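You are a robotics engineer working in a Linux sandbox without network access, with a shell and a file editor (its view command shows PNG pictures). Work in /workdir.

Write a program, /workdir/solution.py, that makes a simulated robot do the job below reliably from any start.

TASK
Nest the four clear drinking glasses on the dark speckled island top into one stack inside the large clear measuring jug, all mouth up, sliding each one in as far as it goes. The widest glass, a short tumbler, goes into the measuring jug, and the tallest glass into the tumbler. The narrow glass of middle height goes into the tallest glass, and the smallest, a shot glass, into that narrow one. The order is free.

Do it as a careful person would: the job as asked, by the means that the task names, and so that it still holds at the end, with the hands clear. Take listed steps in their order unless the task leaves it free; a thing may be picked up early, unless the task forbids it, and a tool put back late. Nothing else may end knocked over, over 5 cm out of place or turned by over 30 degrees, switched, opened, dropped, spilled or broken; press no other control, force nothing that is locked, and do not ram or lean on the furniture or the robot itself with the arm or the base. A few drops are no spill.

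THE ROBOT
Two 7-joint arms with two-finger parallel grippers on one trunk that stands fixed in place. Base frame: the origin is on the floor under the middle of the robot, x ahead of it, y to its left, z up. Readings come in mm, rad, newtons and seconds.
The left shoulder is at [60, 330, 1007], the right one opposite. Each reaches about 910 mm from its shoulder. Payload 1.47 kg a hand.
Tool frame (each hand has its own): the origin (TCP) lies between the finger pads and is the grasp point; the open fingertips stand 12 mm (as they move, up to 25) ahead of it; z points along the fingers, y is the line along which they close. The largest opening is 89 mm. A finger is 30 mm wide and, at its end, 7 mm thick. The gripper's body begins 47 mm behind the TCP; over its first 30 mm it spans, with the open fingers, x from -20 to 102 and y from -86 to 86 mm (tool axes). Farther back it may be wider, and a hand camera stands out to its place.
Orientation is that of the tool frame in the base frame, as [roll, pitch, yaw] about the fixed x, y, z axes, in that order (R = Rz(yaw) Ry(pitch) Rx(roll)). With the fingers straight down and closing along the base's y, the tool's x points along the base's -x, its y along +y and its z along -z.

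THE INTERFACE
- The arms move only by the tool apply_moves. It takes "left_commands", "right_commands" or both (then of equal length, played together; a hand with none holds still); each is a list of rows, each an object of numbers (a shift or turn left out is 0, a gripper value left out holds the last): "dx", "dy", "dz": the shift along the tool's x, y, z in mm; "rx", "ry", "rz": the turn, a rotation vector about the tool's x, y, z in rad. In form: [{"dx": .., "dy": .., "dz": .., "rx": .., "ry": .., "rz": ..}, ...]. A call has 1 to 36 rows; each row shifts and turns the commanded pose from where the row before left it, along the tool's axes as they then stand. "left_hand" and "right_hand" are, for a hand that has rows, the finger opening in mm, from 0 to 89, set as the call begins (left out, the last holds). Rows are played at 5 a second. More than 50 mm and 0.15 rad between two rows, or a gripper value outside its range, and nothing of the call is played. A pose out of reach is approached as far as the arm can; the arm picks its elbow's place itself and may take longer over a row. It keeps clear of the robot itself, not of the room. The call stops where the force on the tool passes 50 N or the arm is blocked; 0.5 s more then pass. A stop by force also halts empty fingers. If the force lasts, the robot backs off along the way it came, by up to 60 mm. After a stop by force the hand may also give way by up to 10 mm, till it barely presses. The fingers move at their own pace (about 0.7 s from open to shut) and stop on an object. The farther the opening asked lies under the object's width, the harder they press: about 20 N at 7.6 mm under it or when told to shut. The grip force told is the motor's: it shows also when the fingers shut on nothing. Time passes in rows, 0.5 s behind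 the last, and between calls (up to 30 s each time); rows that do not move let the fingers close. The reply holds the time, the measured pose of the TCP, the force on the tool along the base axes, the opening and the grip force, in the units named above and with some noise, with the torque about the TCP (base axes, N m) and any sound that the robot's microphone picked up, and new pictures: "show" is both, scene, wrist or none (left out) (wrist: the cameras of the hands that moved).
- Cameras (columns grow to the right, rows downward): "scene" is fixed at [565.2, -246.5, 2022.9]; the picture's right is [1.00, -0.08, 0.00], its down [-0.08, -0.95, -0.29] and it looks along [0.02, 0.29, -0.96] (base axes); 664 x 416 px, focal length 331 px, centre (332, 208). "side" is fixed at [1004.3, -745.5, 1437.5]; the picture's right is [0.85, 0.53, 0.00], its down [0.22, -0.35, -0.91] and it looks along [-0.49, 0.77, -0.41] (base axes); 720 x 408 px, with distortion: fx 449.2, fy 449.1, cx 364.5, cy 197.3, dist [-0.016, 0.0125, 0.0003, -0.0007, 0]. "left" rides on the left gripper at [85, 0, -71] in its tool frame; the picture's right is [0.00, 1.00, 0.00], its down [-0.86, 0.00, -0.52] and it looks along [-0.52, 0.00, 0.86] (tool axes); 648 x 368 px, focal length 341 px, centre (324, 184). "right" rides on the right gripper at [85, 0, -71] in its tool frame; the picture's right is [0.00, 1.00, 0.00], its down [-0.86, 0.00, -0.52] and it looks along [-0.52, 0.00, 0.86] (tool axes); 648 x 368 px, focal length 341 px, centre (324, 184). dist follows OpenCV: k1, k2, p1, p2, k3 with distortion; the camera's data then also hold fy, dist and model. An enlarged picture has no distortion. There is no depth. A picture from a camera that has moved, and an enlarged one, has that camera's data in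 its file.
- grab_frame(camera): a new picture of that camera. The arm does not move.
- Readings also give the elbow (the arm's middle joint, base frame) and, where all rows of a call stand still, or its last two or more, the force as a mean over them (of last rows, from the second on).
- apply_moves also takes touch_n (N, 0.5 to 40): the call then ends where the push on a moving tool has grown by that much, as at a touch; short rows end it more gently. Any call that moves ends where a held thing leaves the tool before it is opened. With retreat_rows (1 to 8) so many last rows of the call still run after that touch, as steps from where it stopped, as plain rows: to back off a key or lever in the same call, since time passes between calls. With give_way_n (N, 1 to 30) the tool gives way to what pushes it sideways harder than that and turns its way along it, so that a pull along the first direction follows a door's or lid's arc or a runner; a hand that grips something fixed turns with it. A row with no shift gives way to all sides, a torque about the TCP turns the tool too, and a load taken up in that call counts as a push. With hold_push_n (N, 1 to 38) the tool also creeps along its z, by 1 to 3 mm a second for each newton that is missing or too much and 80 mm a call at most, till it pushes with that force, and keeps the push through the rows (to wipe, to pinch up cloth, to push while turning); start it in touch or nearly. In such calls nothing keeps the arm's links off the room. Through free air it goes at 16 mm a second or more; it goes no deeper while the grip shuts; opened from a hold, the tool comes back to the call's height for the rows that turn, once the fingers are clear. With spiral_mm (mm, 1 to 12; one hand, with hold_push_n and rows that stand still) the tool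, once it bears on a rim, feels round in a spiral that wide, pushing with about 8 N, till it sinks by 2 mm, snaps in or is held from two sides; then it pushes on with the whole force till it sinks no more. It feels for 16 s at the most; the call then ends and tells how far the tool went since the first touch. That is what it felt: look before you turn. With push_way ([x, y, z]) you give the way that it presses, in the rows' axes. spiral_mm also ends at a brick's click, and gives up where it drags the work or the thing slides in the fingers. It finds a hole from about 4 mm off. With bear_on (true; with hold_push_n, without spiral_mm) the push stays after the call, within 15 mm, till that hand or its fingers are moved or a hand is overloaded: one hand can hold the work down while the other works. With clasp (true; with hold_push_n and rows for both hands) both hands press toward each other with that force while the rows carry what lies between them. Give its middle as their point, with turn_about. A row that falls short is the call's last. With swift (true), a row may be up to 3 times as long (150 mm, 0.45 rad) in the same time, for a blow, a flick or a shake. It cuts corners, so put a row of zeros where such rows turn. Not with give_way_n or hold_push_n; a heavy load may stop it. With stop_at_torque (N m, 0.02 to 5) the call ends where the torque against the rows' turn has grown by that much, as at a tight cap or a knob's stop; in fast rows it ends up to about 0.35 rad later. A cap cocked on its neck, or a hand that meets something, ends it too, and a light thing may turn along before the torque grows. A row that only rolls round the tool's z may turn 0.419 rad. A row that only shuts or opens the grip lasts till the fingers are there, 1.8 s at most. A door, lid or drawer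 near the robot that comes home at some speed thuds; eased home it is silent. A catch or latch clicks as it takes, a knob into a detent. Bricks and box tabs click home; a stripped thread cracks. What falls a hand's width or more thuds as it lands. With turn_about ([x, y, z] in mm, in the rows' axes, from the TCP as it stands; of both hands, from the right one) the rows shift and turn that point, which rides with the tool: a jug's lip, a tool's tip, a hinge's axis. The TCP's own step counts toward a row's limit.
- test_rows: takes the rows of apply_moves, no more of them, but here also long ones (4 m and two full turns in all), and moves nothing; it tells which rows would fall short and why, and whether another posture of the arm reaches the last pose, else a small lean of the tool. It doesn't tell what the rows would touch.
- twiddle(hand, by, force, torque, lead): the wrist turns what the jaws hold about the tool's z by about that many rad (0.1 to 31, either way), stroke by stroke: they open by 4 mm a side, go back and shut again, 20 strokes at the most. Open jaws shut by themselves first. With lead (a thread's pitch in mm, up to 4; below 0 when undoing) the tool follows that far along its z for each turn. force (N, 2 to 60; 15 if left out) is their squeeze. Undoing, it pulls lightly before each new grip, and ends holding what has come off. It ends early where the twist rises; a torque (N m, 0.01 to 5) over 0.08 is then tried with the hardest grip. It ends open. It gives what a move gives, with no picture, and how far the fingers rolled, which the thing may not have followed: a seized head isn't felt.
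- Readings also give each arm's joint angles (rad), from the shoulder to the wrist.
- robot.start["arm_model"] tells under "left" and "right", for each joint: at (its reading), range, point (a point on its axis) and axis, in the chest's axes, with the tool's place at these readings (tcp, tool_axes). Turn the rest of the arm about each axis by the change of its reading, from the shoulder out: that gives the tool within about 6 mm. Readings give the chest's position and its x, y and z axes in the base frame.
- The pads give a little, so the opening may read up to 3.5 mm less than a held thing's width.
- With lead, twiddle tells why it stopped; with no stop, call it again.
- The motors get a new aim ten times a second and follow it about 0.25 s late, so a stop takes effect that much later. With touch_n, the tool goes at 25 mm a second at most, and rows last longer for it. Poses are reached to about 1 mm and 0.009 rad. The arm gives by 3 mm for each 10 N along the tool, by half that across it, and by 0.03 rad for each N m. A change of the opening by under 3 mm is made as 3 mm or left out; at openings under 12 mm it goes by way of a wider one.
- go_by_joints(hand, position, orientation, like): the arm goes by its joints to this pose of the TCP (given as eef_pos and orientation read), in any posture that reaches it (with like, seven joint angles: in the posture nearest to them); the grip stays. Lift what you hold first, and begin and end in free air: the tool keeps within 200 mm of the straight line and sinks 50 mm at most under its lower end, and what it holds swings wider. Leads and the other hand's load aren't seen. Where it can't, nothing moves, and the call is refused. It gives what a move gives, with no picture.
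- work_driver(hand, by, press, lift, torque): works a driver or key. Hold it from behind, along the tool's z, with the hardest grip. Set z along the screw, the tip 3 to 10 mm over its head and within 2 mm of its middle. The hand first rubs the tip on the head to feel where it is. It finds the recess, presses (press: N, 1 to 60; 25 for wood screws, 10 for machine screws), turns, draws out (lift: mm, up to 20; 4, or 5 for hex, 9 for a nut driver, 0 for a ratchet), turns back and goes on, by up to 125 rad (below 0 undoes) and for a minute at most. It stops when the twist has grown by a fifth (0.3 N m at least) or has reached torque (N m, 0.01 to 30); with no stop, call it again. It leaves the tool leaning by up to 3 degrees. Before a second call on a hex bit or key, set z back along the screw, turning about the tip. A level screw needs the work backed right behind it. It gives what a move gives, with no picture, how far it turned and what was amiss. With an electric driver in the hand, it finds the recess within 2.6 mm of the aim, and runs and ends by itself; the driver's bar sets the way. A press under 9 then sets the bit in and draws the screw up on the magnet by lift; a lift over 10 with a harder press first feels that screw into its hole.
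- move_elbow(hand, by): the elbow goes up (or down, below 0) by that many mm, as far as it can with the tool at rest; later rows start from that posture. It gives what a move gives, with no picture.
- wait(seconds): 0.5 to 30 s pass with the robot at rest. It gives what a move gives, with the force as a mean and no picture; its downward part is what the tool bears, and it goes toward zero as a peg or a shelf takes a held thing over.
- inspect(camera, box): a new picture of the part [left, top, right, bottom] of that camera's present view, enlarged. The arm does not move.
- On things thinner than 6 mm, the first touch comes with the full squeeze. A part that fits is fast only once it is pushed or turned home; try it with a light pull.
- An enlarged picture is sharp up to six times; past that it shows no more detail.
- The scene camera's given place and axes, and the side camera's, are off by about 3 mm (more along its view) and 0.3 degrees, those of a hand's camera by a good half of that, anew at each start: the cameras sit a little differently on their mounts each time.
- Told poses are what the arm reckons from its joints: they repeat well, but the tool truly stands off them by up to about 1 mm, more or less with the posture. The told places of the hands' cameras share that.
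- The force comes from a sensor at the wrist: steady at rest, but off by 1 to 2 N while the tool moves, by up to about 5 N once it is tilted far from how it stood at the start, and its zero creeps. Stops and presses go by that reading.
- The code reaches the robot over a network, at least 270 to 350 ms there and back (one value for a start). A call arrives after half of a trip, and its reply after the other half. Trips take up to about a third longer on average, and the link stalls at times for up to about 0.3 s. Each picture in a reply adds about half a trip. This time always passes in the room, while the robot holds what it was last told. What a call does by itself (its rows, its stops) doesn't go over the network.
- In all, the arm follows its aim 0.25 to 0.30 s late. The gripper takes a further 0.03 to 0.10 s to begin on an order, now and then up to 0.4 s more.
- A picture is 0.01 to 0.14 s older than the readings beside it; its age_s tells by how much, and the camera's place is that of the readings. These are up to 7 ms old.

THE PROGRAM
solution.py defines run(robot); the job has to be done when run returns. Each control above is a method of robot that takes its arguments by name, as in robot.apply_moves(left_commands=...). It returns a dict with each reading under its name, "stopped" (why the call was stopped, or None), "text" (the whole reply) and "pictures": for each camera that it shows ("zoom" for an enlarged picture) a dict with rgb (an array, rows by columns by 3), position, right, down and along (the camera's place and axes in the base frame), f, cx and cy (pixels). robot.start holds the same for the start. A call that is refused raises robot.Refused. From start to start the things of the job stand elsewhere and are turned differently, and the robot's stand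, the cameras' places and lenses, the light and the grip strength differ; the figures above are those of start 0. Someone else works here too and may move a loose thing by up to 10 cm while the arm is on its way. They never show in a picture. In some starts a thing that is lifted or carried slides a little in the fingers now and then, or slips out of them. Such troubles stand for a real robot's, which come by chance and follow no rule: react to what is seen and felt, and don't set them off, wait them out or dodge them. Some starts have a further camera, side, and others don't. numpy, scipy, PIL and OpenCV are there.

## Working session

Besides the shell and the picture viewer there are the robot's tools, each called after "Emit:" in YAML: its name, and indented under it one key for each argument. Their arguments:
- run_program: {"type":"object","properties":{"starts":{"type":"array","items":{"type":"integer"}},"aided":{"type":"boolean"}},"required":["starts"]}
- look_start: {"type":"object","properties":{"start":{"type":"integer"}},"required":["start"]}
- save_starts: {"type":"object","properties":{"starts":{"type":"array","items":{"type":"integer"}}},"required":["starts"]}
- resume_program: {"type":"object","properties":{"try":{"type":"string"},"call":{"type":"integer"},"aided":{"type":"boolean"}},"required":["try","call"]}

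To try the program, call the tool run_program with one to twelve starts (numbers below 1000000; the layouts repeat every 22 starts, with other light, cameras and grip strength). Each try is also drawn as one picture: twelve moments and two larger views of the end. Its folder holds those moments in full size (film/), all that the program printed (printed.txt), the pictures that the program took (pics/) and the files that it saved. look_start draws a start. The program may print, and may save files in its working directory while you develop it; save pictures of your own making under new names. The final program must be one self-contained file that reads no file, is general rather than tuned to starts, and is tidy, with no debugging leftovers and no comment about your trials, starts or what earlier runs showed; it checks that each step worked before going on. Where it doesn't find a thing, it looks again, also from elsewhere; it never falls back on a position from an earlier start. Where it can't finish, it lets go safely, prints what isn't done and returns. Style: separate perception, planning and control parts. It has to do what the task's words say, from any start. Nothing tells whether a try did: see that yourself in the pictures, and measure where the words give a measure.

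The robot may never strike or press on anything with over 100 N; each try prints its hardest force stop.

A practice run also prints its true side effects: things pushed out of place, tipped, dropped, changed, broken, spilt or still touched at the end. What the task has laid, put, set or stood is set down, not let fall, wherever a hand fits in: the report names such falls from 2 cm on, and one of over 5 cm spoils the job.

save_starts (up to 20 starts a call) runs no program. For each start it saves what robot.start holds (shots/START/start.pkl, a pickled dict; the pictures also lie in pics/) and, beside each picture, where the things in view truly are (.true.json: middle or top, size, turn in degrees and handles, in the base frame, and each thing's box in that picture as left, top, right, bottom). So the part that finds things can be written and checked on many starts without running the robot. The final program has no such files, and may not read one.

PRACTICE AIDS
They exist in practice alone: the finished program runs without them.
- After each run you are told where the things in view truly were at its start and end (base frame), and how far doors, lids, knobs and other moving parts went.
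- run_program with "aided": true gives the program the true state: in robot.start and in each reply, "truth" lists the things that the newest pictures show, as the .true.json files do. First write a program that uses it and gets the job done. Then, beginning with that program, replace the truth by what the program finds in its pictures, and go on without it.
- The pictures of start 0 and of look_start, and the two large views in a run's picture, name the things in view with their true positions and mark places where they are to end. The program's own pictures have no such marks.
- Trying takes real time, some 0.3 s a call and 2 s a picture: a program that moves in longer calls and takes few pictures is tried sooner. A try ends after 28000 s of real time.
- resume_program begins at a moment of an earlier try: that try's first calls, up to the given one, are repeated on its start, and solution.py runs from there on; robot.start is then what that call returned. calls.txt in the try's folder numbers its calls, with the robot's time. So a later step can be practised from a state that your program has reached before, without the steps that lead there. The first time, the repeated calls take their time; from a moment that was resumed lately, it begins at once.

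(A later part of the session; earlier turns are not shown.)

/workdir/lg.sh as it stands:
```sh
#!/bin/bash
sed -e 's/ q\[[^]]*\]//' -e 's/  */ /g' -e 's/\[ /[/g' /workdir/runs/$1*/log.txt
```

Emit:
run_program:
  starts: [0,1,2,4,5,7,8,14]
  aided: true

```text
start 0: the program crashed; ended at 143 s after 65 calls; force stops 0; side effects: tot glass is still touched; picture: runs/014_start0/film.png
truly, at the start (base frame, mm): tumbler middle [513.0, 159.0, 950.0], turned 97.0 degrees; measuring jug top [895.0, 61.0, 904.0], turned 33.0 degrees; tall glass middle [626.0, -320.0, 970.0], turned -148.0 degrees; tumbler top [513.0, 159.0, 908.0], turned 97.0 degrees; cider glass middle [565.0, 404.0, 955.0], turned 106.0 degrees; tall glass top [626.0, -320.0, 908.0], turned -148.0 degrees; tot glass middle [911.0, -86.0, 938.0], turned -109.0 degrees; cider glass top [565.0, 404.0, 908.0], turned 106.0 degrees
truly, at the end (base frame, mm): tumbler middle [513.0, 159.0, 950.0], turned 97.0 degrees; measuring jug top [895.0, 61.0, 904.0], turned 33.0 degrees; tall glass middle [626.0, -321.0, 970.0], turned -147.0 degrees; tumbler top [513.0, 159.0, 908.0], turned 97.0 degrees; cider glass middle [626.0, -320.0, 979.0], turned 69.0 degrees; tall glass top [626.0, -321.0, 908.0], turned -147.0 degrees; tot glass middle [906.0, -88.0, 1066.0], turned -109.0 degrees; cider glass top [626.0, -320.0, 932.0], turned 69.0 degrees; measuring jug middle [907.0, 69.0, 972.0], turned 33.0 degrees; preserve jar middle [1140.0, -250.0, 946.0], turned -110.0 degrees; wire basket middle [925.0, -410.0, 952.0], turned 180.0 degrees; breakfast cup middle [1234.0, -95.0, 933.0], turned 160.0 degrees; breakfast cup middle [1243.0, -225.0, 933.0], turned -165.0 degrees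; milk jug middle [816.0, 289.0, 960.0], turned -100.0 degrees
truly, parts that move: baking spoon drawer slides from 0 (shut) to 257 (open) mm: 0 at the start, 0 to 0 on the way, 0 at the end; string drawer slides from 0 (shut) to 257 (open) mm: 0 at the start, 0 to 0 on the way, 0 at the end
SURPRISE the right hand fell short
Traceback (most recent call last):
  File "solution.py", line 1290, in work
    self.carry_out(move)
    ~~~~~~~~~~~~~~^^^^^^
  File "solution.py", line 1368, in co
    return _co(self,m)
  File "solution.py", line 1277, in carry_out
    self.nest(grip)
    ~~~~~~~~~^^^^^^
  File "solution.py", line 1221, in nest
    self.travel(grip, put[0], True)
    ~~~~~~~~~~~^^^^^^^^^^^^^^^^^^^^
  File "solution.py", line 1168, in travel
    arm.go([grip.pose(station) for station in leg], LOADED if loaded else FAST)
    ~~~~~~^^^^^^^^^^^^^^^^^^^^^^^^^^^^^^^^^^^^^^^^^^^^^^^^^^^^^^^^^^^^^^^^^^^^^
  File "solution.py", line 1033, in go
    raise Surprise(stopped or f"the {self.hand} hand fell short")
<run_path>.Surprise: the right hand fell short

During handling of the above exception, another exception occurred:

Traceback (most recent call last):
  File "solution.py", line 1383, in run
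    JOB.work()
    ~~~~~~~~^^
  File "solution.py", line 1293, in work
    if not self.recover(move):
           ~~~~~~~~~~~~^^^^^^
  File "solution.py", line 1373, in cheat_recover
    if abs(arm.gap-g.width)<4.5:self.stand(g,self.scene.places[g.vessel])
                                ~~~~~~~~~~^^^^^^^^^^^^^^^^^^^^^^^^^^^^^^^
  File "solution.py", line 1208, in stand
    self.travel(grip, put[0], True)
    ~~~~~~~~~~~^^^^^^^^^^^^^^^^^^^^
  File "solution.py", line 1168, in travel
    arm.go([grip.pose(station) for station in leg], LOADED if loaded else FAST)
    ~~~~~~^^^^^^^^^^^^^^^^^^^^^^^^^^^^^^^^^^^^^^^^^^^^^^^^^^^^^^^^^^^^^^^^^^^^^
  File "solution.py", line 1033, in go
    raise Surprise(stopped or f"the {self.hand} hand fell short")
<run_path>.Surprise: the right hand fell short

start 1: the program ran to its end; ended at 256 s after 114 calls; force stops 0; side effects: none; picture: runs/014_start1/film.png
truly, at the start (base frame, mm): tumbler middle [580.0, -28.0, 950.0], turned -94.0 degrees; measuring jug top [799.0, 55.0, 904.0], turned 172.0 degrees; tall glass middle [726.0, -231.0, 970.0], turned 132.0 degrees; tumbler top [580.0, -28.0, 908.0], turned -94.0 degrees; cider glass middle [579.0, 393.0, 955.0], turned -29.0 degrees; tall glass top [726.0, -231.0, 908.0], turned 132.0 degrees; tot glass middle [863.0, -167.0, 938.0], turned -149.0 degrees; cider glass top [579.0, 393.0, 908.0], turned -29.0 degrees
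truly, at the end (base frame, mm): tumbler middle [803.0, 51.0, 954.0], turned -81.0 degrees; measuring jug top [799.0, 55.0, 904.0], turned 172.0 degrees; tall glass middle [803.0, 51.0, 989.0], turned 151.0 degrees; tumbler top [803.0, 51.0, 912.0], turned -81.0 degrees; cider glass middle [803.0, 51.0, 996.0], turned -60.0 degrees; tall glass top [803.0, 51.0, 927.0], turned 151.0 degrees; tot glass middle [802.0, 51.0, 1020.0], turned -131.0 degrees; cider glass top [803.0, 51.0, 949.0], turned -60.0 degrees
truly, parts that move: string drawer slides from 0 (shut) to 257 (open) mm: 0 at the start, 0 to 0 on the way, 0 at the end; baking spoon drawer slides from 0 (shut) to 257 (open) mm: 0 at the start, 0 to 0 on the way, 0 at the end; napkin drawer slides from 0 (shut) to 257 (open) mm: 0 at the start, 0 to 0 on the way, 0 at the end

start 2: the program ran to its end; ended at 243 s after 117 calls; force stops 0; side effects: none; picture: runs/014_start2/film.png
truly, at the start (base frame, mm): tumbler middle [578.0, 78.0, 950.0], turned 100.0 degrees; measuring jug top [782.0, 43.0, 904.0], turned -20.0 degrees; tall glass middle [738.0, -254.0, 970.0], turned 84.0 degrees; tumbler top [578.0, 78.0, 908.0], turned 100.0 degrees; cider glass middle [636.0, 531.0, 955.0], turned 180.0 degrees; tall glass top [738.0, -254.0, 908.0], turned 84.0 degrees; tot glass middle [773.0, -109.0, 938.0], turned -144.0 degrees; cider glass top [636.0, 531.0, 908.0], turned 180.0 degrees
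truly, at the end (base frame, mm): tumbler middle [786.0, 44.0, 954.0], turned 106.0 degrees; measuring jug top [780.0, 43.0, 904.0], turned -21.0 degrees; tall glass middle [786.0, 44.0, 989.0], turned 100.0 degrees; tumbler top [786.0, 44.0, 912.0], turned 106.0 degrees; cider glass middle [785.0, 44.0, 996.0], turned 135.0 degrees; tall glass top [786.0, 44.0, 927.0], turned 100.0 degrees; tot glass middle [785.0, 44.0, 1019.0], turned -152.0 degrees; cider glass top [786.0, 44.0, 949.0], turned 135.0 degrees
truly, parts that move: string drawer slides from 0 (shut) to 257 (open) mm: 0 at the start, 0 to 0 on the way, 0 at the end; baking spoon drawer slides from 0 (shut) to 257 (open) mm: 0 at the start, 0 to 0 on the way, 0 at the end; napkin drawer slides from 0 (shut) to 257 (open) mm: 0 at the start, 0 to 0 on the way, 0 at the end

start 4: the program ran to its end; ended at 269 s after 127 calls; force stops 0; side effects: tumbler broken; picture: runs/014_start4/film.png
truly, at the start (base frame, mm): tumbler middle [528.0, 75.0, 950.0], turned -174.0 degrees; measuring jug top [862.0, -37.0, 904.0], turned 137.0 degrees; tall glass middle [513.0, -231.0, 970.0], turned -46.0 degrees; tumbler top [528.0, 75.0, 908.0], turned -174.0 degrees; cider glass middle [503.0, 483.0, 955.0], turned 78.0 degrees; tall glass top [513.0, -231.0, 908.0], turned -46.0 degrees; tot glass middle [736.0, -173.0, 938.0], turned 72.0 degrees; cider glass top [503.0, 483.0, 908.0], turned 78.0 degrees
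truly, at the end (base frame, mm): tumbler middle [-65040.0, -4914.0, -59952.0], turned 136.0 degrees; measuring jug top [862.0, -37.0, 904.0], turned 137.0 degrees; tall glass middle [513.0, -230.0, 970.0], turned -29.0 degrees; cider glass middle [513.0, -230.0, 978.0], turned 6.0 degrees; tall glass top [513.0, -230.0, 908.0], turned -29.0 degrees; tot glass middle [513.0, -230.0, 1002.0], turned 44.0 degrees; cider glass top [513.0, -230.0, 931.0], turned 6.0 degrees
truly, parts that move: string drawer slides from 0 (shut) to 257 (open) mm: 0 at the start, 0 to 0 on the way, 0 at the end; baking spoon drawer slides from 0 (shut) to 257 (open) mm: 0 at the start, 0 to 0 on the way, 0 at the end
SURPRISE stopped in row 4 (left hand): the held thing left the tool; the commanded pose is now the measured one
SURPRISE stopped in row 6 (right hand): the held thing left the tool; the commanded pose is now the measured one

start 5: the program ran to its end; ended at 360 s after 163 calls; force stops 0; side effects: none; picture: runs/014_start5/film.png
truly, at the start (base frame, mm): tumbler middle [620.0, 53.0, 950.0], turned -70.0 degrees; measuring jug top [789.0, -196.0, 904.0], turned 95.0 degrees; tall glass middle [727.0, -327.0, 970.0], turned 130.0 degrees; tumbler top [620.0, 53.0, 908.0], turned -70.0 degrees; cider glass middle [647.0, 311.0, 955.0], turned 108.0 degrees; tall glass top [727.0, -327.0, 908.0], turned 130.0 degrees; tot glass middle [896.0, -100.0, 938.0], turned -173.0 degrees; cider glass top [647.0, 311.0, 908.0], turned 108.0 degrees
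truly, at the end (base frame, mm): tumbler middle [776.0, -197.0, 954.0], turned -99.0 degrees; measuring jug top [776.0, -199.0, 904.0], turned 95.0 degrees; tall glass middle [776.0, -197.0, 989.0], turned 140.0 degrees; tumbler top [776.0, -197.0, 912.0], turned -99.0 degrees; cider glass middle [776.0, -197.0, 993.0], turned 72.0 degrees; tall glass top [776.0, -197.0, 927.0], turned 140.0 degrees; tot glass middle [777.0, -197.0, 1017.0], turned -146.0 degrees; cider glass top [776.0, -197.0, 946.0], turned 72.0 degrees
truly, parts that move: string drawer slides from 0 (shut) to 257 (open) mm: 0 at the start, 0 to 0 on the way, 0 at the end; baking spoon drawer slides from 0 (shut) to 257 (open) mm: 0 at the start, 0 to 0 on the way, 0 at the end; napkin drawer slides from 0 (shut) to 257 (open) mm: 0 at the start, 0 to 0 on the way, 0 at the end

start 7: the program ran to its end; ended at 380 s after 171 calls; force stops 0; side effects: tumbler tipped; measuring jug tipped; measuring jug was pushed out of place; picture: runs/014_start7/film.png
truly, at the start (base frame, mm): tumbler middle [526.0, 297.0, 950.0], turned 151.0 degrees; measuring jug top [753.0, 3.0, 904.0], turned -43.0 degrees; tall glass middle [512.0, -42.0, 970.0], turned 160.0 degrees; tumbler top [526.0, 297.0, 908.0], turned 151.0 degrees; cider glass middle [690.0, 478.0, 955.0], turned -96.0 degrees; tall glass top [512.0, -42.0, 908.0], turned 160.0 degrees; tot glass middle [947.0, -196.0, 938.0], turned 66.0 degrees; cider glass top [690.0, 478.0, 908.0], turned -96.0 degrees
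truly, at the end (base frame, mm): tumbler middle [846.0, 59.0, 936.0], turned 153.0 degrees; measuring jug top [814.0, 17.0, 950.0], turned -31.0 degrees; tall glass middle [513.0, -43.0, 970.0], turned 162.0 degrees; tumbler top [824.0, 24.0, 934.0], turned 153.0 degrees; cider glass middle [513.0, -43.0, 979.0], turned -128.0 degrees; tall glass top [513.0, -43.0, 908.0], turned 162.0 degrees; tot glass middle [513.0, -43.0, 1002.0], turned 54.0 degrees; cider glass top [513.0, -43.0, 932.0], turned -128.0 degrees
truly, parts that move: string drawer slides from 0 (shut) to 257 (open) mm: 0 at the start, 0 to 0 on the way, 0 at the end; napkin drawer slides from 0 (shut) to 257 (open) mm: 0 at the start, 0 to 0 on the way, 0 at the end
SURPRISE the tumbler is out of this hand's reach

start 8: the program ran to its end; ended at 237 s after 111 calls; force stops 0; side effects: tot glass tipped; cider glass tipped; tall glass broken; measuring jug was pushed out of place; measuring jug is still touched; picture: runs/014_start8/film.png
truly, at the start (base frame, mm): tumbler middle [685.0, 92.0, 950.0], turned 150.0 degrees; measuring jug top [848.0, -14.0, 904.0], turned -117.0 degrees; tall glass middle [542.0, -40.0, 970.0], turned -84.0 degrees; tumbler top [685.0, 92.0, 908.0], turned 150.0 degrees; cider glass middle [598.0, 545.0, 955.0], turned 29.0 degrees; tall glass top [542.0, -40.0, 908.0], turned -84.0 degrees; tot glass middle [747.0, -184.0, 938.0], turned 174.0 degrees; cider glass top [598.0, 545.0, 908.0], turned 29.0 degrees
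truly, at the end (base frame, mm): tumbler middle [287.0, -522.0, 1187.0], turned 69.0 degrees; measuring jug top [255.0, -494.0, 1156.0], turned -171.0 degrees; tall glass middle [-69116.0, -4913.0, -59972.0], turned -100.0 degrees; tumbler top [269.0, -507.0, 1153.0], turned 69.0 degrees; cider glass middle [338.0, 27.0, 24.0], turned 64.0 degrees; tot glass middle [277.0, 56.0, 23.0], turned -117.0 degrees; cider glass top [381.0, 7.0, 23.0], turned 64.0 degrees; measuring jug middle [271.0, -521.0, 1219.0], turned -171.0 degrees
truly, parts that move: napkin drawer slides from 0 (shut) to 257 (open) mm: 0 at the start, 0 to 0 on the way, 0 at the end

start 14: the program ran to its end; ended at 130 s after 67 calls; force stops 0; side effects: tall glass tipped; measuring jug tipped; tumbler broken; measuring jug was pushed out of place; measuring jug was dropped, not set down; picture: runs/014_start14/film.png
truly, at the start (base frame, mm): tumbler middle [578.0, -292.0, 950.0], turned -174.0 degrees; measuring jug top [550.0, -491.0, 904.0], turned 117.0 degrees; tall glass middle [221.0, -675.0, 970.0], turned 3.0 degrees; tumbler top [578.0, -292.0, 908.0], turned -174.0 degrees; cider glass middle [791.0, -123.0, 955.0], turned 168.0 degrees; tall glass top [221.0, -675.0, 908.0], turned 3.0 degrees; tot glass middle [438.0, -613.0, 938.0], turned 113.0 degrees; cider glass top [791.0, -123.0, 908.0], turned 168.0 degrees
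truly, at the end (base frame, mm): tumbler middle [-49481.0, 42541.0, -60019.0], turned -36.0 degrees; tall glass middle [156.0, -769.0, 928.0], turned -75.0 degrees; cider glass middle [791.0, -123.0, 955.0], turned 168.0 degrees; tall glass top [215.0, -748.0, 926.0], turned -75.0 degrees; tot glass middle [438.0, -613.0, 938.0], turned 113.0 degrees; cider glass top [791.0, -123.0, 908.0], turned 168.0 degrees
truly, parts that move: string drawer slides from 0 (shut) to 257 (open) mm: 0 at the start, 0 to 0 on the way, 0 at the end; baking spoon drawer slides from 0 (shut) to 257 (open) mm: 0 at the start, 0 to 0 on the way, 0 at the end
SURPRISE the fingers have met the tall glass
```

```bash
cd /workdir; ls -la --time-style=full-iso runs/014_start*/log.txt | cut -c30-; for s in 0 4; do echo == $s; ./lg.sh 014_start$s | grep -B9 -A4 SURP | cut -c1-220; done; echo == 0; grep -A12 "MOVE right shot" runs/014_start0/log.txt | grep -o "q\[[^]]*\]"
```

```text
1 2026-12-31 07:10:22.397552884 +0000 runs/014_start0/log.txt
2 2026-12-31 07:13:45.691112873 +0000 runs/014_start1/log.txt
0 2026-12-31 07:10:53.975106597 +0000 runs/014_start14/log.txt
8 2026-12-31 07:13:09.936746078 +0000 runs/014_start2/log.txt
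6 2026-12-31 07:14:00.091113399 +0000 runs/014_start4/log.txt
2 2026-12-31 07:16:48.854082139 +0000 runs/014_start5/log.txt
0 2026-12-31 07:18:55.923124212 +0000 runs/014_start7/log.txt
2 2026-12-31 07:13:50.104346144 +0000 runs/014_start8/log.txt
== 0
 56 t123.7 swing/go r [731.5 -136.1 1163.3] gap 71.1/0 F[-0.3 0.4 -0.7]
 57 t126.4 travel/go r [876.4 -95.4 1105.1] gap 71.1/0 F[-0.2 0. -0.7]
 58 t131.2 travel/feel r [874.9 -95. 1028.7] gap 71.1/0 F[-0.3 0. -0.8]
 59 t132.3 take/view r [874.9 -94.9 1028.7] gap 71.1/0 F[-0.1 -0.1 -0.7]
 find_rim [907.6 -86.5 978.9] true [911. -86. 975.5] err [-3.4 -0.5 3.4]
 60 t135.5 take/feel r [902.2 -88.4 987.6] gap 71.1/0 F[-0.3 0.2 -0.5]
 61 t137.2 take/set_gap r [902.2 -88.4 987.7] gap 47.7/20 F[-0.2 0.2 -0.4] HELD [-0. -1.1 1.1] tilt 0
 62 t138.8 take/go r [899.9 -89.4 1002.9] gap 47.7/20 F[-0.3 0. -1.6] HELD [0.2 -1.1 0.9] tilt 0
 63 t140.9 travel/go r [899. -88.2 1108.9] gap 47.7/20 F[-0.5 0.4 -2. ] HELD [0.1 -1.3 -0.1] tilt 0
SURPRISE the right hand fell short
 64 t142.0 cheat_recover/view r [899. -89.2 1109.1] gap 47.7/20 F[-0.1 -0.1 -1.7] HELD [0.1 -1.3 0.7] tilt 0
 65 t143.3 travel/go r [897.5 -90. 1117.1] gap 47.7/20 F[-0.4 0.2 -1.6] HELD [-0.2 -0.4 -0.3] tilt 0
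== 4
 29 t 60.8 take/set_gap l [320.6 548.9 1259.9] gap 70.7/0 F[-0.5 0. -1. ]
 30 t 65.0 swing/go l [597.2 -68.5 1165.2] gap 70.7/0 F[-0.2 2.7 -0.3]
 31 t 67.0 travel/go l [714.3 -158.9 1108.2] gap 70.7/0 F[-0.6 1.9 -0.3]
 32 t 71.0 travel/feel l [715.6 -157.5 1032.2] gap 70.7/0 F[-0.3 2.2 -0.3]
 33 t 72.0 take/view l [715.6 -157.5 1032.1] gap 70.7/0 F[-0.1 2.2 -0.2]
 find_rim [735.2 -171.2 982.1] true [736. -173. 975.5] err [-0.8 1.8 6.6]
 34 t 74.9 take/feel l [731.8 -169.7 990.5] gap 70.7/0 F[-0.2 2.3 0. ]
 35 t 76.5 take/set_gap l [731.8 -169.7 990.9] gap 45.5/28 F[-0.3 2.3 -0.1] HELD [0.2 -0.9 0.4] tilt 0
 36 t 78.5 take/go l [729.1 -167.2 1006.7] gap 0.0/23 F[-0.2 2. -0.3] HELD [3.2 -0.5 -15.4] tilt 0 STOP stopped in row 4 (left hand): the held thing left the tool; the commanded pose is now the measured one
SURPRISE stopped in row 4 (left hand): the held thing left the tool; the commanded pose is now the measured one
 37 t 79.5 cheat_recover/view l [729.1 -167.4 1006.4] gap 0.0/23 F[-0.4 2.3 -0.5] HELD [3.1 -0.4 -15.1] tilt 0
 38 t 81.6 cheat_recover/withdraw l [728.6 -167.4 1121.3] gap 0.0/23 F[-0.4 2.2 -0.4] HELD [3.5 -0.1 -130. ] tilt 0
 39 t 83.8 cheat_recover/withdraw l [609.2 -77.3 1164.8] gap 0.0/23 F[0.2 1.9 -0.7] HELD [153.1 -1.1 -173.5] tilt 0
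 40 t 85.4 swing/go l [610.8 -81.3 1261.1] gap 0.0/23 F[-0.4 2.1 -0.2] HELD [149.4 1. -269.8] tilt 0
--
112 t232.2 swing/go r [505.2 56.2 1163.1] gap 88.8/0 F[0.1 -0.4 0.6]
113 t233.4 travel/go r [506.1 55.1 1103.2] gap 88.8/0 F[-0.4 -0.1 0.3]
114 t236.4 travel/feel r [506.1 56.2 1052. ] gap 88.8/0 F[-0.4 -0.1 0.1]
115 t237.4 take/view r [506. 56.2 1052.5] gap 88.8/0 F[-0.2 -0.1 0.2]
 find_rim [530.3 74. 999.5] true [528. 75. 1000.] err [2.3 -1. -0.5]
116 t240.4 take/feel r [525.2 72.3 1013.5] gap 88.8/0 F[0. -0.1 0.1]
117 t242.5 take/set_gap r [524.3 72.3 1013.5] gap 67.0/28 F[0. -0.4 0.2] HELD [-0.1 0.3 0.1] tilt 0
118 t244.1 take/go r [522.7 71. 1028.3] gap 67.0/28 F[-0.3 0.2 -2. ] HELD [-0.1 -0.7 0.3] tilt 0
119 t246.2 travel/go r [523.1 70.4 1158.6] gap 0.0/21 F[-0.1 -0.4 0.6] HELD [-52791.7 39202.2 -61047. ] tilt 18 [tumbler now [-65040 -4914 -59952 18 0]] STOP stopped in row 6 (right hand): the held thing left the tool; t
SURPRISE stopped in row 6 (right hand): the held thing left the tool; the commanded pose is now the measured one
120 t247.3 cheat_recover/view r [523.3 70.4 1158.8] gap 0.0/21 F[0. 0. 0.2] HELD [-52791.9 39202.3 -61047.2] tilt 18
121 t248.5 cheat_recover/withdraw r [523.4 70.5 1164.1] gap 0.0/21 F[-0.1 -0.1 0.1] HELD [-52870.3 39096.7 -61052.5] tilt 18
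122 t249.5 cheat_recover/withdraw r [520.3 67.2 1162.9] gap 0.0/21 F[-0.2 -0.2 0.3] HELD [-52787.5 39202.8 -61051.3] tilt 18
123 t257.7 swing/go r [-98.8 -960.9 1222.3] gap 0.0/21 F[0. -0.5 0. ] HELD [19263.3 -62143.1 -61110.7] tilt 18
== 0
q[ 1.1 -0.5 -1.   2.3 -0.3  0.2 -0.2]
q[ 2.7 -0.2 -2.4  1.8 -0.6  0.1  0.5]
q[ 3.  -0.9 -2.4  1.  -1.1  0.4  0.5]
q[ 3.  -1.  -2.4  1.1 -1.3  0.3  0.7]
q[ 3.  -1.  -2.4  1.1 -1.3  0.3  0.7]
q[ 3.1 -1.2 -2.3  0.8 -1.3  0.3  0.7]
q[ 3.1 -1.2 -2.3  0.8 -1.3  0.3  0.7]
q[ 3.  -1.2 -2.3  0.8 -1.3  0.4  0.7]
q[ 3.1 -1.3 -1.5  0.6 -1.8  0.8  0.4]
q[ 3.1 -1.3 -1.5  0.6 -1.8  0.8  0.4]
```

```bash
cd /workdir && for s in 7 8 14; do echo == $s; ./lg.sh 014_start$s | grep -A60 "MOVE .* tumbler" | grep -v "take/\|find_" | head -32| cut -c1-220; done
```

```text
== 7
MOVE right tumbler L37 s0 sk0,0 c96 $14 cpu 16
129 t284.5 swing/go r [425.4 158.8 1165.6] gap 88.9/0 F[-0.1 0. 0.2]
130 t287.2 travel/go r [515. 277.9 1105. ] gap 88.9/0 F[-0.4 -0.2 0.3]
131 t291.1 travel/feel r [515.4 278.6 1052.8] gap 88.9/0 F[-0.2 0. 0.5]
136 t300.6 travel/go r [522.5 294. 1163.7] gap 69.1/27 F[-0.2 0.2 -1.3] HELD [0.6 -0. 0.3] tilt 0
137 t304.2 travel/go r [699.7 -28.2 1178.7] gap 69.1/28 F[-0.3 0.3 -1.8] HELD [0.7 0.1 -0.7] tilt 0
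138 t305.3 nest/view r [699.9 -28.5 1178.2] gap 69.1/28 F[0. 0. -1.8] HELD [0.7 0.5 -0.2] tilt 0
139 t307.1 nest/go r [735.3 -12.3 1167.3] gap 69.1/28 F[-0.1 0.1 -2. ] HELD [1.1 0. -0.3] tilt 0
140 t312.9 nest/feel r [750.7 -4.5 1046.5] gap 69.1/28 F[0. 0.1 -1.7] HELD [0.8 0.4 -0.5] tilt 0
141 t316.5 nest/feel r [751. -4.2 1026.6] gap 69.1/28 F[-0.1 0.5 0.9] HELD [0.4 0.2 -0.6] tilt 0 STOP touch
short 7.399999999999864
142 t322.6 let_go/set_gap r [750.8 -3.8 1026.8] gap 74.2/0 F[-0.5 1.5 1.2] [measuring jug now [762 -17 973 1 0]] [tumbler now [754 -6 955 1 0]]
143 t323.9 let_go/set_gap r [750.8 -3.9 1026.8] gap 74.2/0 F[-0.4 1.6 1.2]
144 t325.1 let_go/set_gap r [750.8 -3.9 1026.8] gap 74.2/0 F[-0.5 1.7 1.2]
145 t326.6 check_placed/go r [750.8 -4.8 1069.2] gap 74.2/0 F[0.1 0.3 -3.6] [measuring jug now [762 -18 1015 1 0]] [tumbler now [754 -6 997 1 0]]
146 t327.6 check_placed/view r [751.1 -4.5 1069.4] gap 74.2/0 F[-0.1 0. -3.2]
147 t329.6 co/withdraw r [750.5 -4.3 1166.7] gap 78.8/0 F[-0.1 -0.2 0.5] [measuring jug now [842 85 958 84 0]] [tumbler now [820 80 938 85 0]]
148 t332.5 co/withdraw r [615.9 -68.1 1164.8] gap 78.8/0 F[0. 0. 0.2] [measuring jug now [863 68 948 86 0]] [tumbler now [846 59 936 88 0]]
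MOVE left tall glass L43 s0 sk0,0 c127 $12 cpu 16
149 t334.7 use/park r [319.9 -548.8 1260.5] gap 78.8/0 F[-0.3 -0.1 0.3]
151 t340.8 swing/go l [492. -26.2 1157.7] gap 85.3/0 F[-0.2 0.3 -0.5]
152 t342.1 travel/go l [492.3 -26.4 1106. ] gap 85.3/0 F[0.2 0.2 -0.8]
153 t343.5 travel/feel l [492.6 -24.6 1094.7] gap 85.0/0 F[0.3 0. -0.5]
158 t353.4 travel/go l [505.5 -37.6 1207.6] gap 61.6/27 F[0.4 -0.1 -5.5] HELD [-0.9 -0.3 0.7] tilt 0
159 t355.9 travel/go l [701.1 19.2 1208.7] gap 61.6/28 F[0.2 0.4 -5.4] HELD [-0.3 0.6 -4.4] tilt 1
160 t356.9 nest/view l [701.3 19.3 1208.4] gap 61.6/28 F[0.6 0. -5.8] HELD [-0.5 0.4 -4.1] tilt 1
SURPRISE the tumbler is out of this hand's reach
161 t358.1 cheat_recover/view l [701.3 19.3 1208.4] gap 61.6/27 F[0.4 0.2 -5.5] HELD [-0.5 0.4 -4.1] tilt 1
162 t360.9 travel/go l [507.4 -38.9 1208.8] gap 61.6/28 F[0.2 0. -5.8] HELD [-0.2 0.7 -4.5] tilt 1
163 t367.8 travel/feel l [508. -39.5 1062.1] gap 61.6/28 F[0.3 0. -5.6] HELD [0.3 0.6 -4.8] tilt 1
164 t370.4 stand/feel l [508.4 -39.9 1051.9] gap 61.6/28 F[1.3 -0.3 -2.9] HELD [-0.2 0.7 -4.6] tilt 1 STOP touch
165 t371.8 let_go/set_gap l [508.5 -39.9 1051.9] gap 71.3/0 F[0.6 -0.2 -0.2] [narrow glass now [513 -43 979 0 -2]]
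== 8
MOVE right tumbler L52 s0 sk0,0 c24 $20 cpu 10
 82 t171.6 swing/go r [551.7 1.9 1164. ] gap 88.7/0 F[0.3 0. 0.5]
 83 t174.2 travel/go r [664.3 76.9 1104.6] gap 88.7/0 F[0.7 0.4 0.6]
 84 t177.5 travel/feel r [663.4 78.2 1052.6] gap 88.7/0 F[0.5 -0.1 0.5]
 89 t187.8 travel/go r [679.1 88.5 1174.8] gap 68.9/28 F[-0.1 0.4 -1.9] HELD [-0.9 0.2 -0.4] tilt 0
 90 t190.3 travel/go r [795.4 -35. 1176.6] gap 68.9/28 F[0.5 0. -1.5] HELD [-0.5 -0. -0.2] tilt 0
 91 t191.4 nest/view r [795.2 -34.5 1176.2] gap 68.9/27 F[0. 0.1 -1.5] HELD [-0.1 0.4 0.2] tilt 0
 92 t193.2 nest/go r [831.5 -20.3 1167. ] gap 68.9/28 F[0.3 0.5 -1.6] HELD [-0.5 0.3 0.4] tilt 0
 93 t199.3 nest/feel r [856.4 -11.9 1045. ] gap 68.9/28 F[-0.1 -0.2 -1.4] HELD [-0.2 0.8 0.4] tilt 0
 94 t202.0 nest/feel r [856.5 -11.8 1034.9] gap 68.9/28 F[0.7 0.7 1.1] HELD [-0.3 0.7 -0.5] tilt 0 STOP touch
short 16.699999999999932
 95 t208.1 let_go/set_gap r [856.5 -11.9 1035.3] gap 70.4/0 F[0.8 -0.2 1.7] [tumbler now [861 -12 954 0 0]]
 96 t209.4 let_go/set_gap r [856.5 -11.9 1035.3] gap 70.4/0 F[1.3 -0.2 1.7]
 97 t210.6 let_go/set_gap r [856.5 -11.9 1035.3] gap 70.4/0 F[0.5 -0.2 1.4]
 98 t212.1 check_placed/go r [856.8 -11.3 1076.7] gap 70.4/0 F[0.1 0.2 -3.2] [measuring jug now [841 -26 1014 1 0]] [tumbler now [861 -11 996 1 0]]
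 99 t213.2 check_placed/view r [857.1 -11.6 1077.6] gap 70.4/0 F[0. 0.1 -3.3]
100 t214.4 co/withdraw r [856.2 -11.5 1100.6] gap 70.4/0 F[0.1 0.5 -4.9] [measuring jug now [840 -27 1038 1 0]] [tumbler now [859 -11 1019 1 0]]
101 t216.7 co/withdraw r [717.8 -67.6 1165.1] gap 72.4/0 F[0.1 0. -4. ] [measuring jug now [698 -86 1101 2 0]] [tumbler now [716 -71 1082 2 0]]
MOVE right tall glass L67 s0 sk0,0 c122 $14 cpu 10
105 t227.4 swing/go r [510.1 -59.2 1153. ] gap 72.4/0 F[0.2 0.2 -3.3] [measuring jug now [508 -71 1085 12 0]] [tumbler now [524 -52 1071 12 0]] [tall glass now [322 -15 453 7 0]] [narrow glass now [321 -15 460 7 1]] [sho
106 t228.7 travel/go r [511.1 -56.2 1103.2] gap 72.4/0 F[-0.2 0.1 -3. ] [measuring jug now [509 -69 1035 12 0]] [tumbler now [525 -50 1021 12 0]] [tall glass now [-69116 -4913 -59972 67 0]] [narrow glass now [338 35 25 8
107 t230.2 travel/feel r [510.6 -58.5 1091.1] gap 72.4/0 F[-0.4 -0.1 -3.2] [measuring jug now [509 -71 1022 12 0]] [tumbler now [524 -52 1009 12 0]] [narrow glass now [335 29 24 88 0]] [shot glass now [300 46 25 88 0]]
109 t232.9 co/withdraw r [510.3 -57.6 1153.2] gap 72.4/0 F[0.1 -0.2 -3.4] [measuring jug now [509 -71 1084 12 0]] [tumbler now [524 -52 1071 12 0]]
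110 t234.0 co/withdraw r [510.4 -59.6 1154.6] gap 72.4/0 F[-0.1 -0.1 -2.9]
111 t237.2 <module>/park r [319.8 -549.7 1259.7] gap 72.4/0 F[-0.1 0.2 -3.7] [measuring jug now [271 -521 1219 34 0]] [tumbler now [287 -523 1187 34 0]]
== 14
MOVE right tumbler L10 s0 sk0,0 c53 $10 cpu 7
 24 t 46.6 swing/go r [499.3 -299. 1161.9] gap 88.7/0 F[-0.1 0.4 -0.4]
 25 t 48.0 travel/go r [571.9 -292.8 1102.1] gap 88.7/0 F[-0.1 0.5 0.3]
 26 t 51.1 travel/feel r [570.9 -292.9 1049.3] gap 88.7/0 F[0. -0.2 0. ]
 31 t 60.1 travel/go r [572.1 -293.5 1172.5] gap 67.1/27 F[0. 0.2 -2.6] HELD [0.4 -0.7 -0.4] tilt 1
 32 t 62.3 travel/go r [497.1 -472.8 1173.7] gap 67.1/27 F[-0.1 0.3 -2.5] HELD [-0.3 -0.6 -0.6] tilt 0
 33 t 63.3 nest/view r [496.9 -473.3 1173.8] gap 67.1/28 F[-0.1 0.1 -2.4] HELD [0.1 -1. -0.7] tilt 0
 34 t 65.0 nest/go r [534.5 -485.4 1165.8] gap 67.1/28 F[0. 0. -2.5] HELD [0.4 -0.7 0.3] tilt 1
 35 t 70.8 nest/feel r [546.6 -488.1 1043.8] gap 67.1/28 F[-0.2 -0.2 -2.2] HELD [0.1 -0.1 0.3] tilt 0
 36 t 74.9 nest/feel r [547.8 -489.1 1018.7] gap 67.1/28 F[-0.2 -0.1 -1.8] HELD [-0.1 -0.2 -0.6] tilt 0 STOP touch
short 1.900000000000091
 37 t 80.9 let_go/set_gap r [547.8 -489.2 1020.1] gap 72.4/0 F[0.2 -0.3 3. ] [tumbler now [550 -490 954 0 0]]
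 38 t 82.2 let_go/set_gap r [547.8 -489.1 1020.1] gap 72.4/0 F[-0.1 -0.2 2.6]
 39 t 83.4 let_go/set_gap r [547.8 -489.1 1020.1] gap 72.4/0 F[0.1 -0.2 3. ]
 40 t 84.8 check_placed/go r [548. -488.3 1060.8] gap 72.4/0 F[0.1 0.2 -4. ] [measuring jug now [543 -477 1013 1 0]] [tumbler now [549 -490 995 1 0]]
 41 t 85.9 check_placed/view r [548.1 -488.7 1061.2] gap 72.4/0 F[0.1 0.3 -3.8]
 42 t 87.7 co/withdraw r [548.3 -489. 1161.7] gap 72.4/0 F[0.3 0.3 -4.1] [measuring jug now [542 -477 1114 1 0]] [tumbler now [549 -490 1095 1 0]]
 43 t 89.1 co/withdraw r [479. -466.5 1160.9] gap 72.4/0 F[0.1 0.3 -4.2] [measuring jug now [473 -455 1113 1 0]] [tumbler now [480 -467 1095 1 0]]
MOVE right tall glass L10 s0 sk0,0 c89 $10 cpu 7
 47 t100.8 swing/go r [217. -668.9 1155.1] gap 72.4/0 F[0.3 0.2 -4. ] [measuring jug now [222 -656 1107 1 0]] [tumbler now [217 -669 1089 1 0]] [tall glass now [130 -705 928 88 0]]
 48 t102.1 travel/go r [218.2 -669.3 1102.6] gap 72.4/0 F[0. -0.1 -3.6] [measuring jug now [223 -657 1055 1 0]] [tumbler now [218 -670 1036 1 0]] [tall glass now [135 -702 928 89 0]]
 49 t103.3 travel/feel r [218.4 -668.8 1093. ] gap 72.4/0 F[0.2 0.1 -3.5] [measuring jug now [223 -656 1045 1 0]] [tumbler now [218 -670 1027 1 0]]
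 51 t106.0 co/withdraw r [218.6 -669.1 1154.5] gap 72.4/0 F[0.2 -0.2 -3.7] [measuring jug now [224 -656 1107 1 0]] [tumbler now [219 -670 1088 1 0]]
 52 t107.0 co/withdraw r [218.5 -669.2 1155.2] gap 72.4/0 F[0.2 0. -3.7]
MOVE right tall glass L10 s0 sk0,0 c105 $10 cpu 8
 56 t112.8 swing/go r [133. -693.4 1154.4] gap 72.4/0 F[0.4 0.1 -4.1] [measuring jug now [141 -682 1106 1 0]] [tumbler now [133 -694 1088 1 0]]
 57 t114.1 travel/go r [133.6 -694.8 1102.7] gap 72.4/0 F[0.1 0.2 -3.7] [measuring jug now [142 -684 1055 1 0]] [tumbler now [133 -695 1036 1 0]]
 58 t115.3 travel/feel r [134.1 -694. 1093.6] gap 72.4/0 F[0.3 -0.2 -3.7] [measuring jug now [142 -683 1046 1 0]] [tumbler now [134 -695 1027 1 0]]
SURPRISE the fingers have met the tall glass
 61 t119.5 cheat_recover/view r [134.7 -697. 1078.5] gap 72.4/0 F[0.9 -0.2 -0.1]
 62 t121.1 cheat_recover/withdraw r [134.3 -697.3 1153.7] gap 72.4/0 F[0.3 -0.3 -4.2] [measuring jug now [142 -686 1106 1 0]] [tumbler now [134 -698 1087 1 0]]
 63 t122.1 cheat_recover/withdraw r [134.4 -696.6 1155. ] gap 72.4/0 F[0.3 0. -3.9]
```

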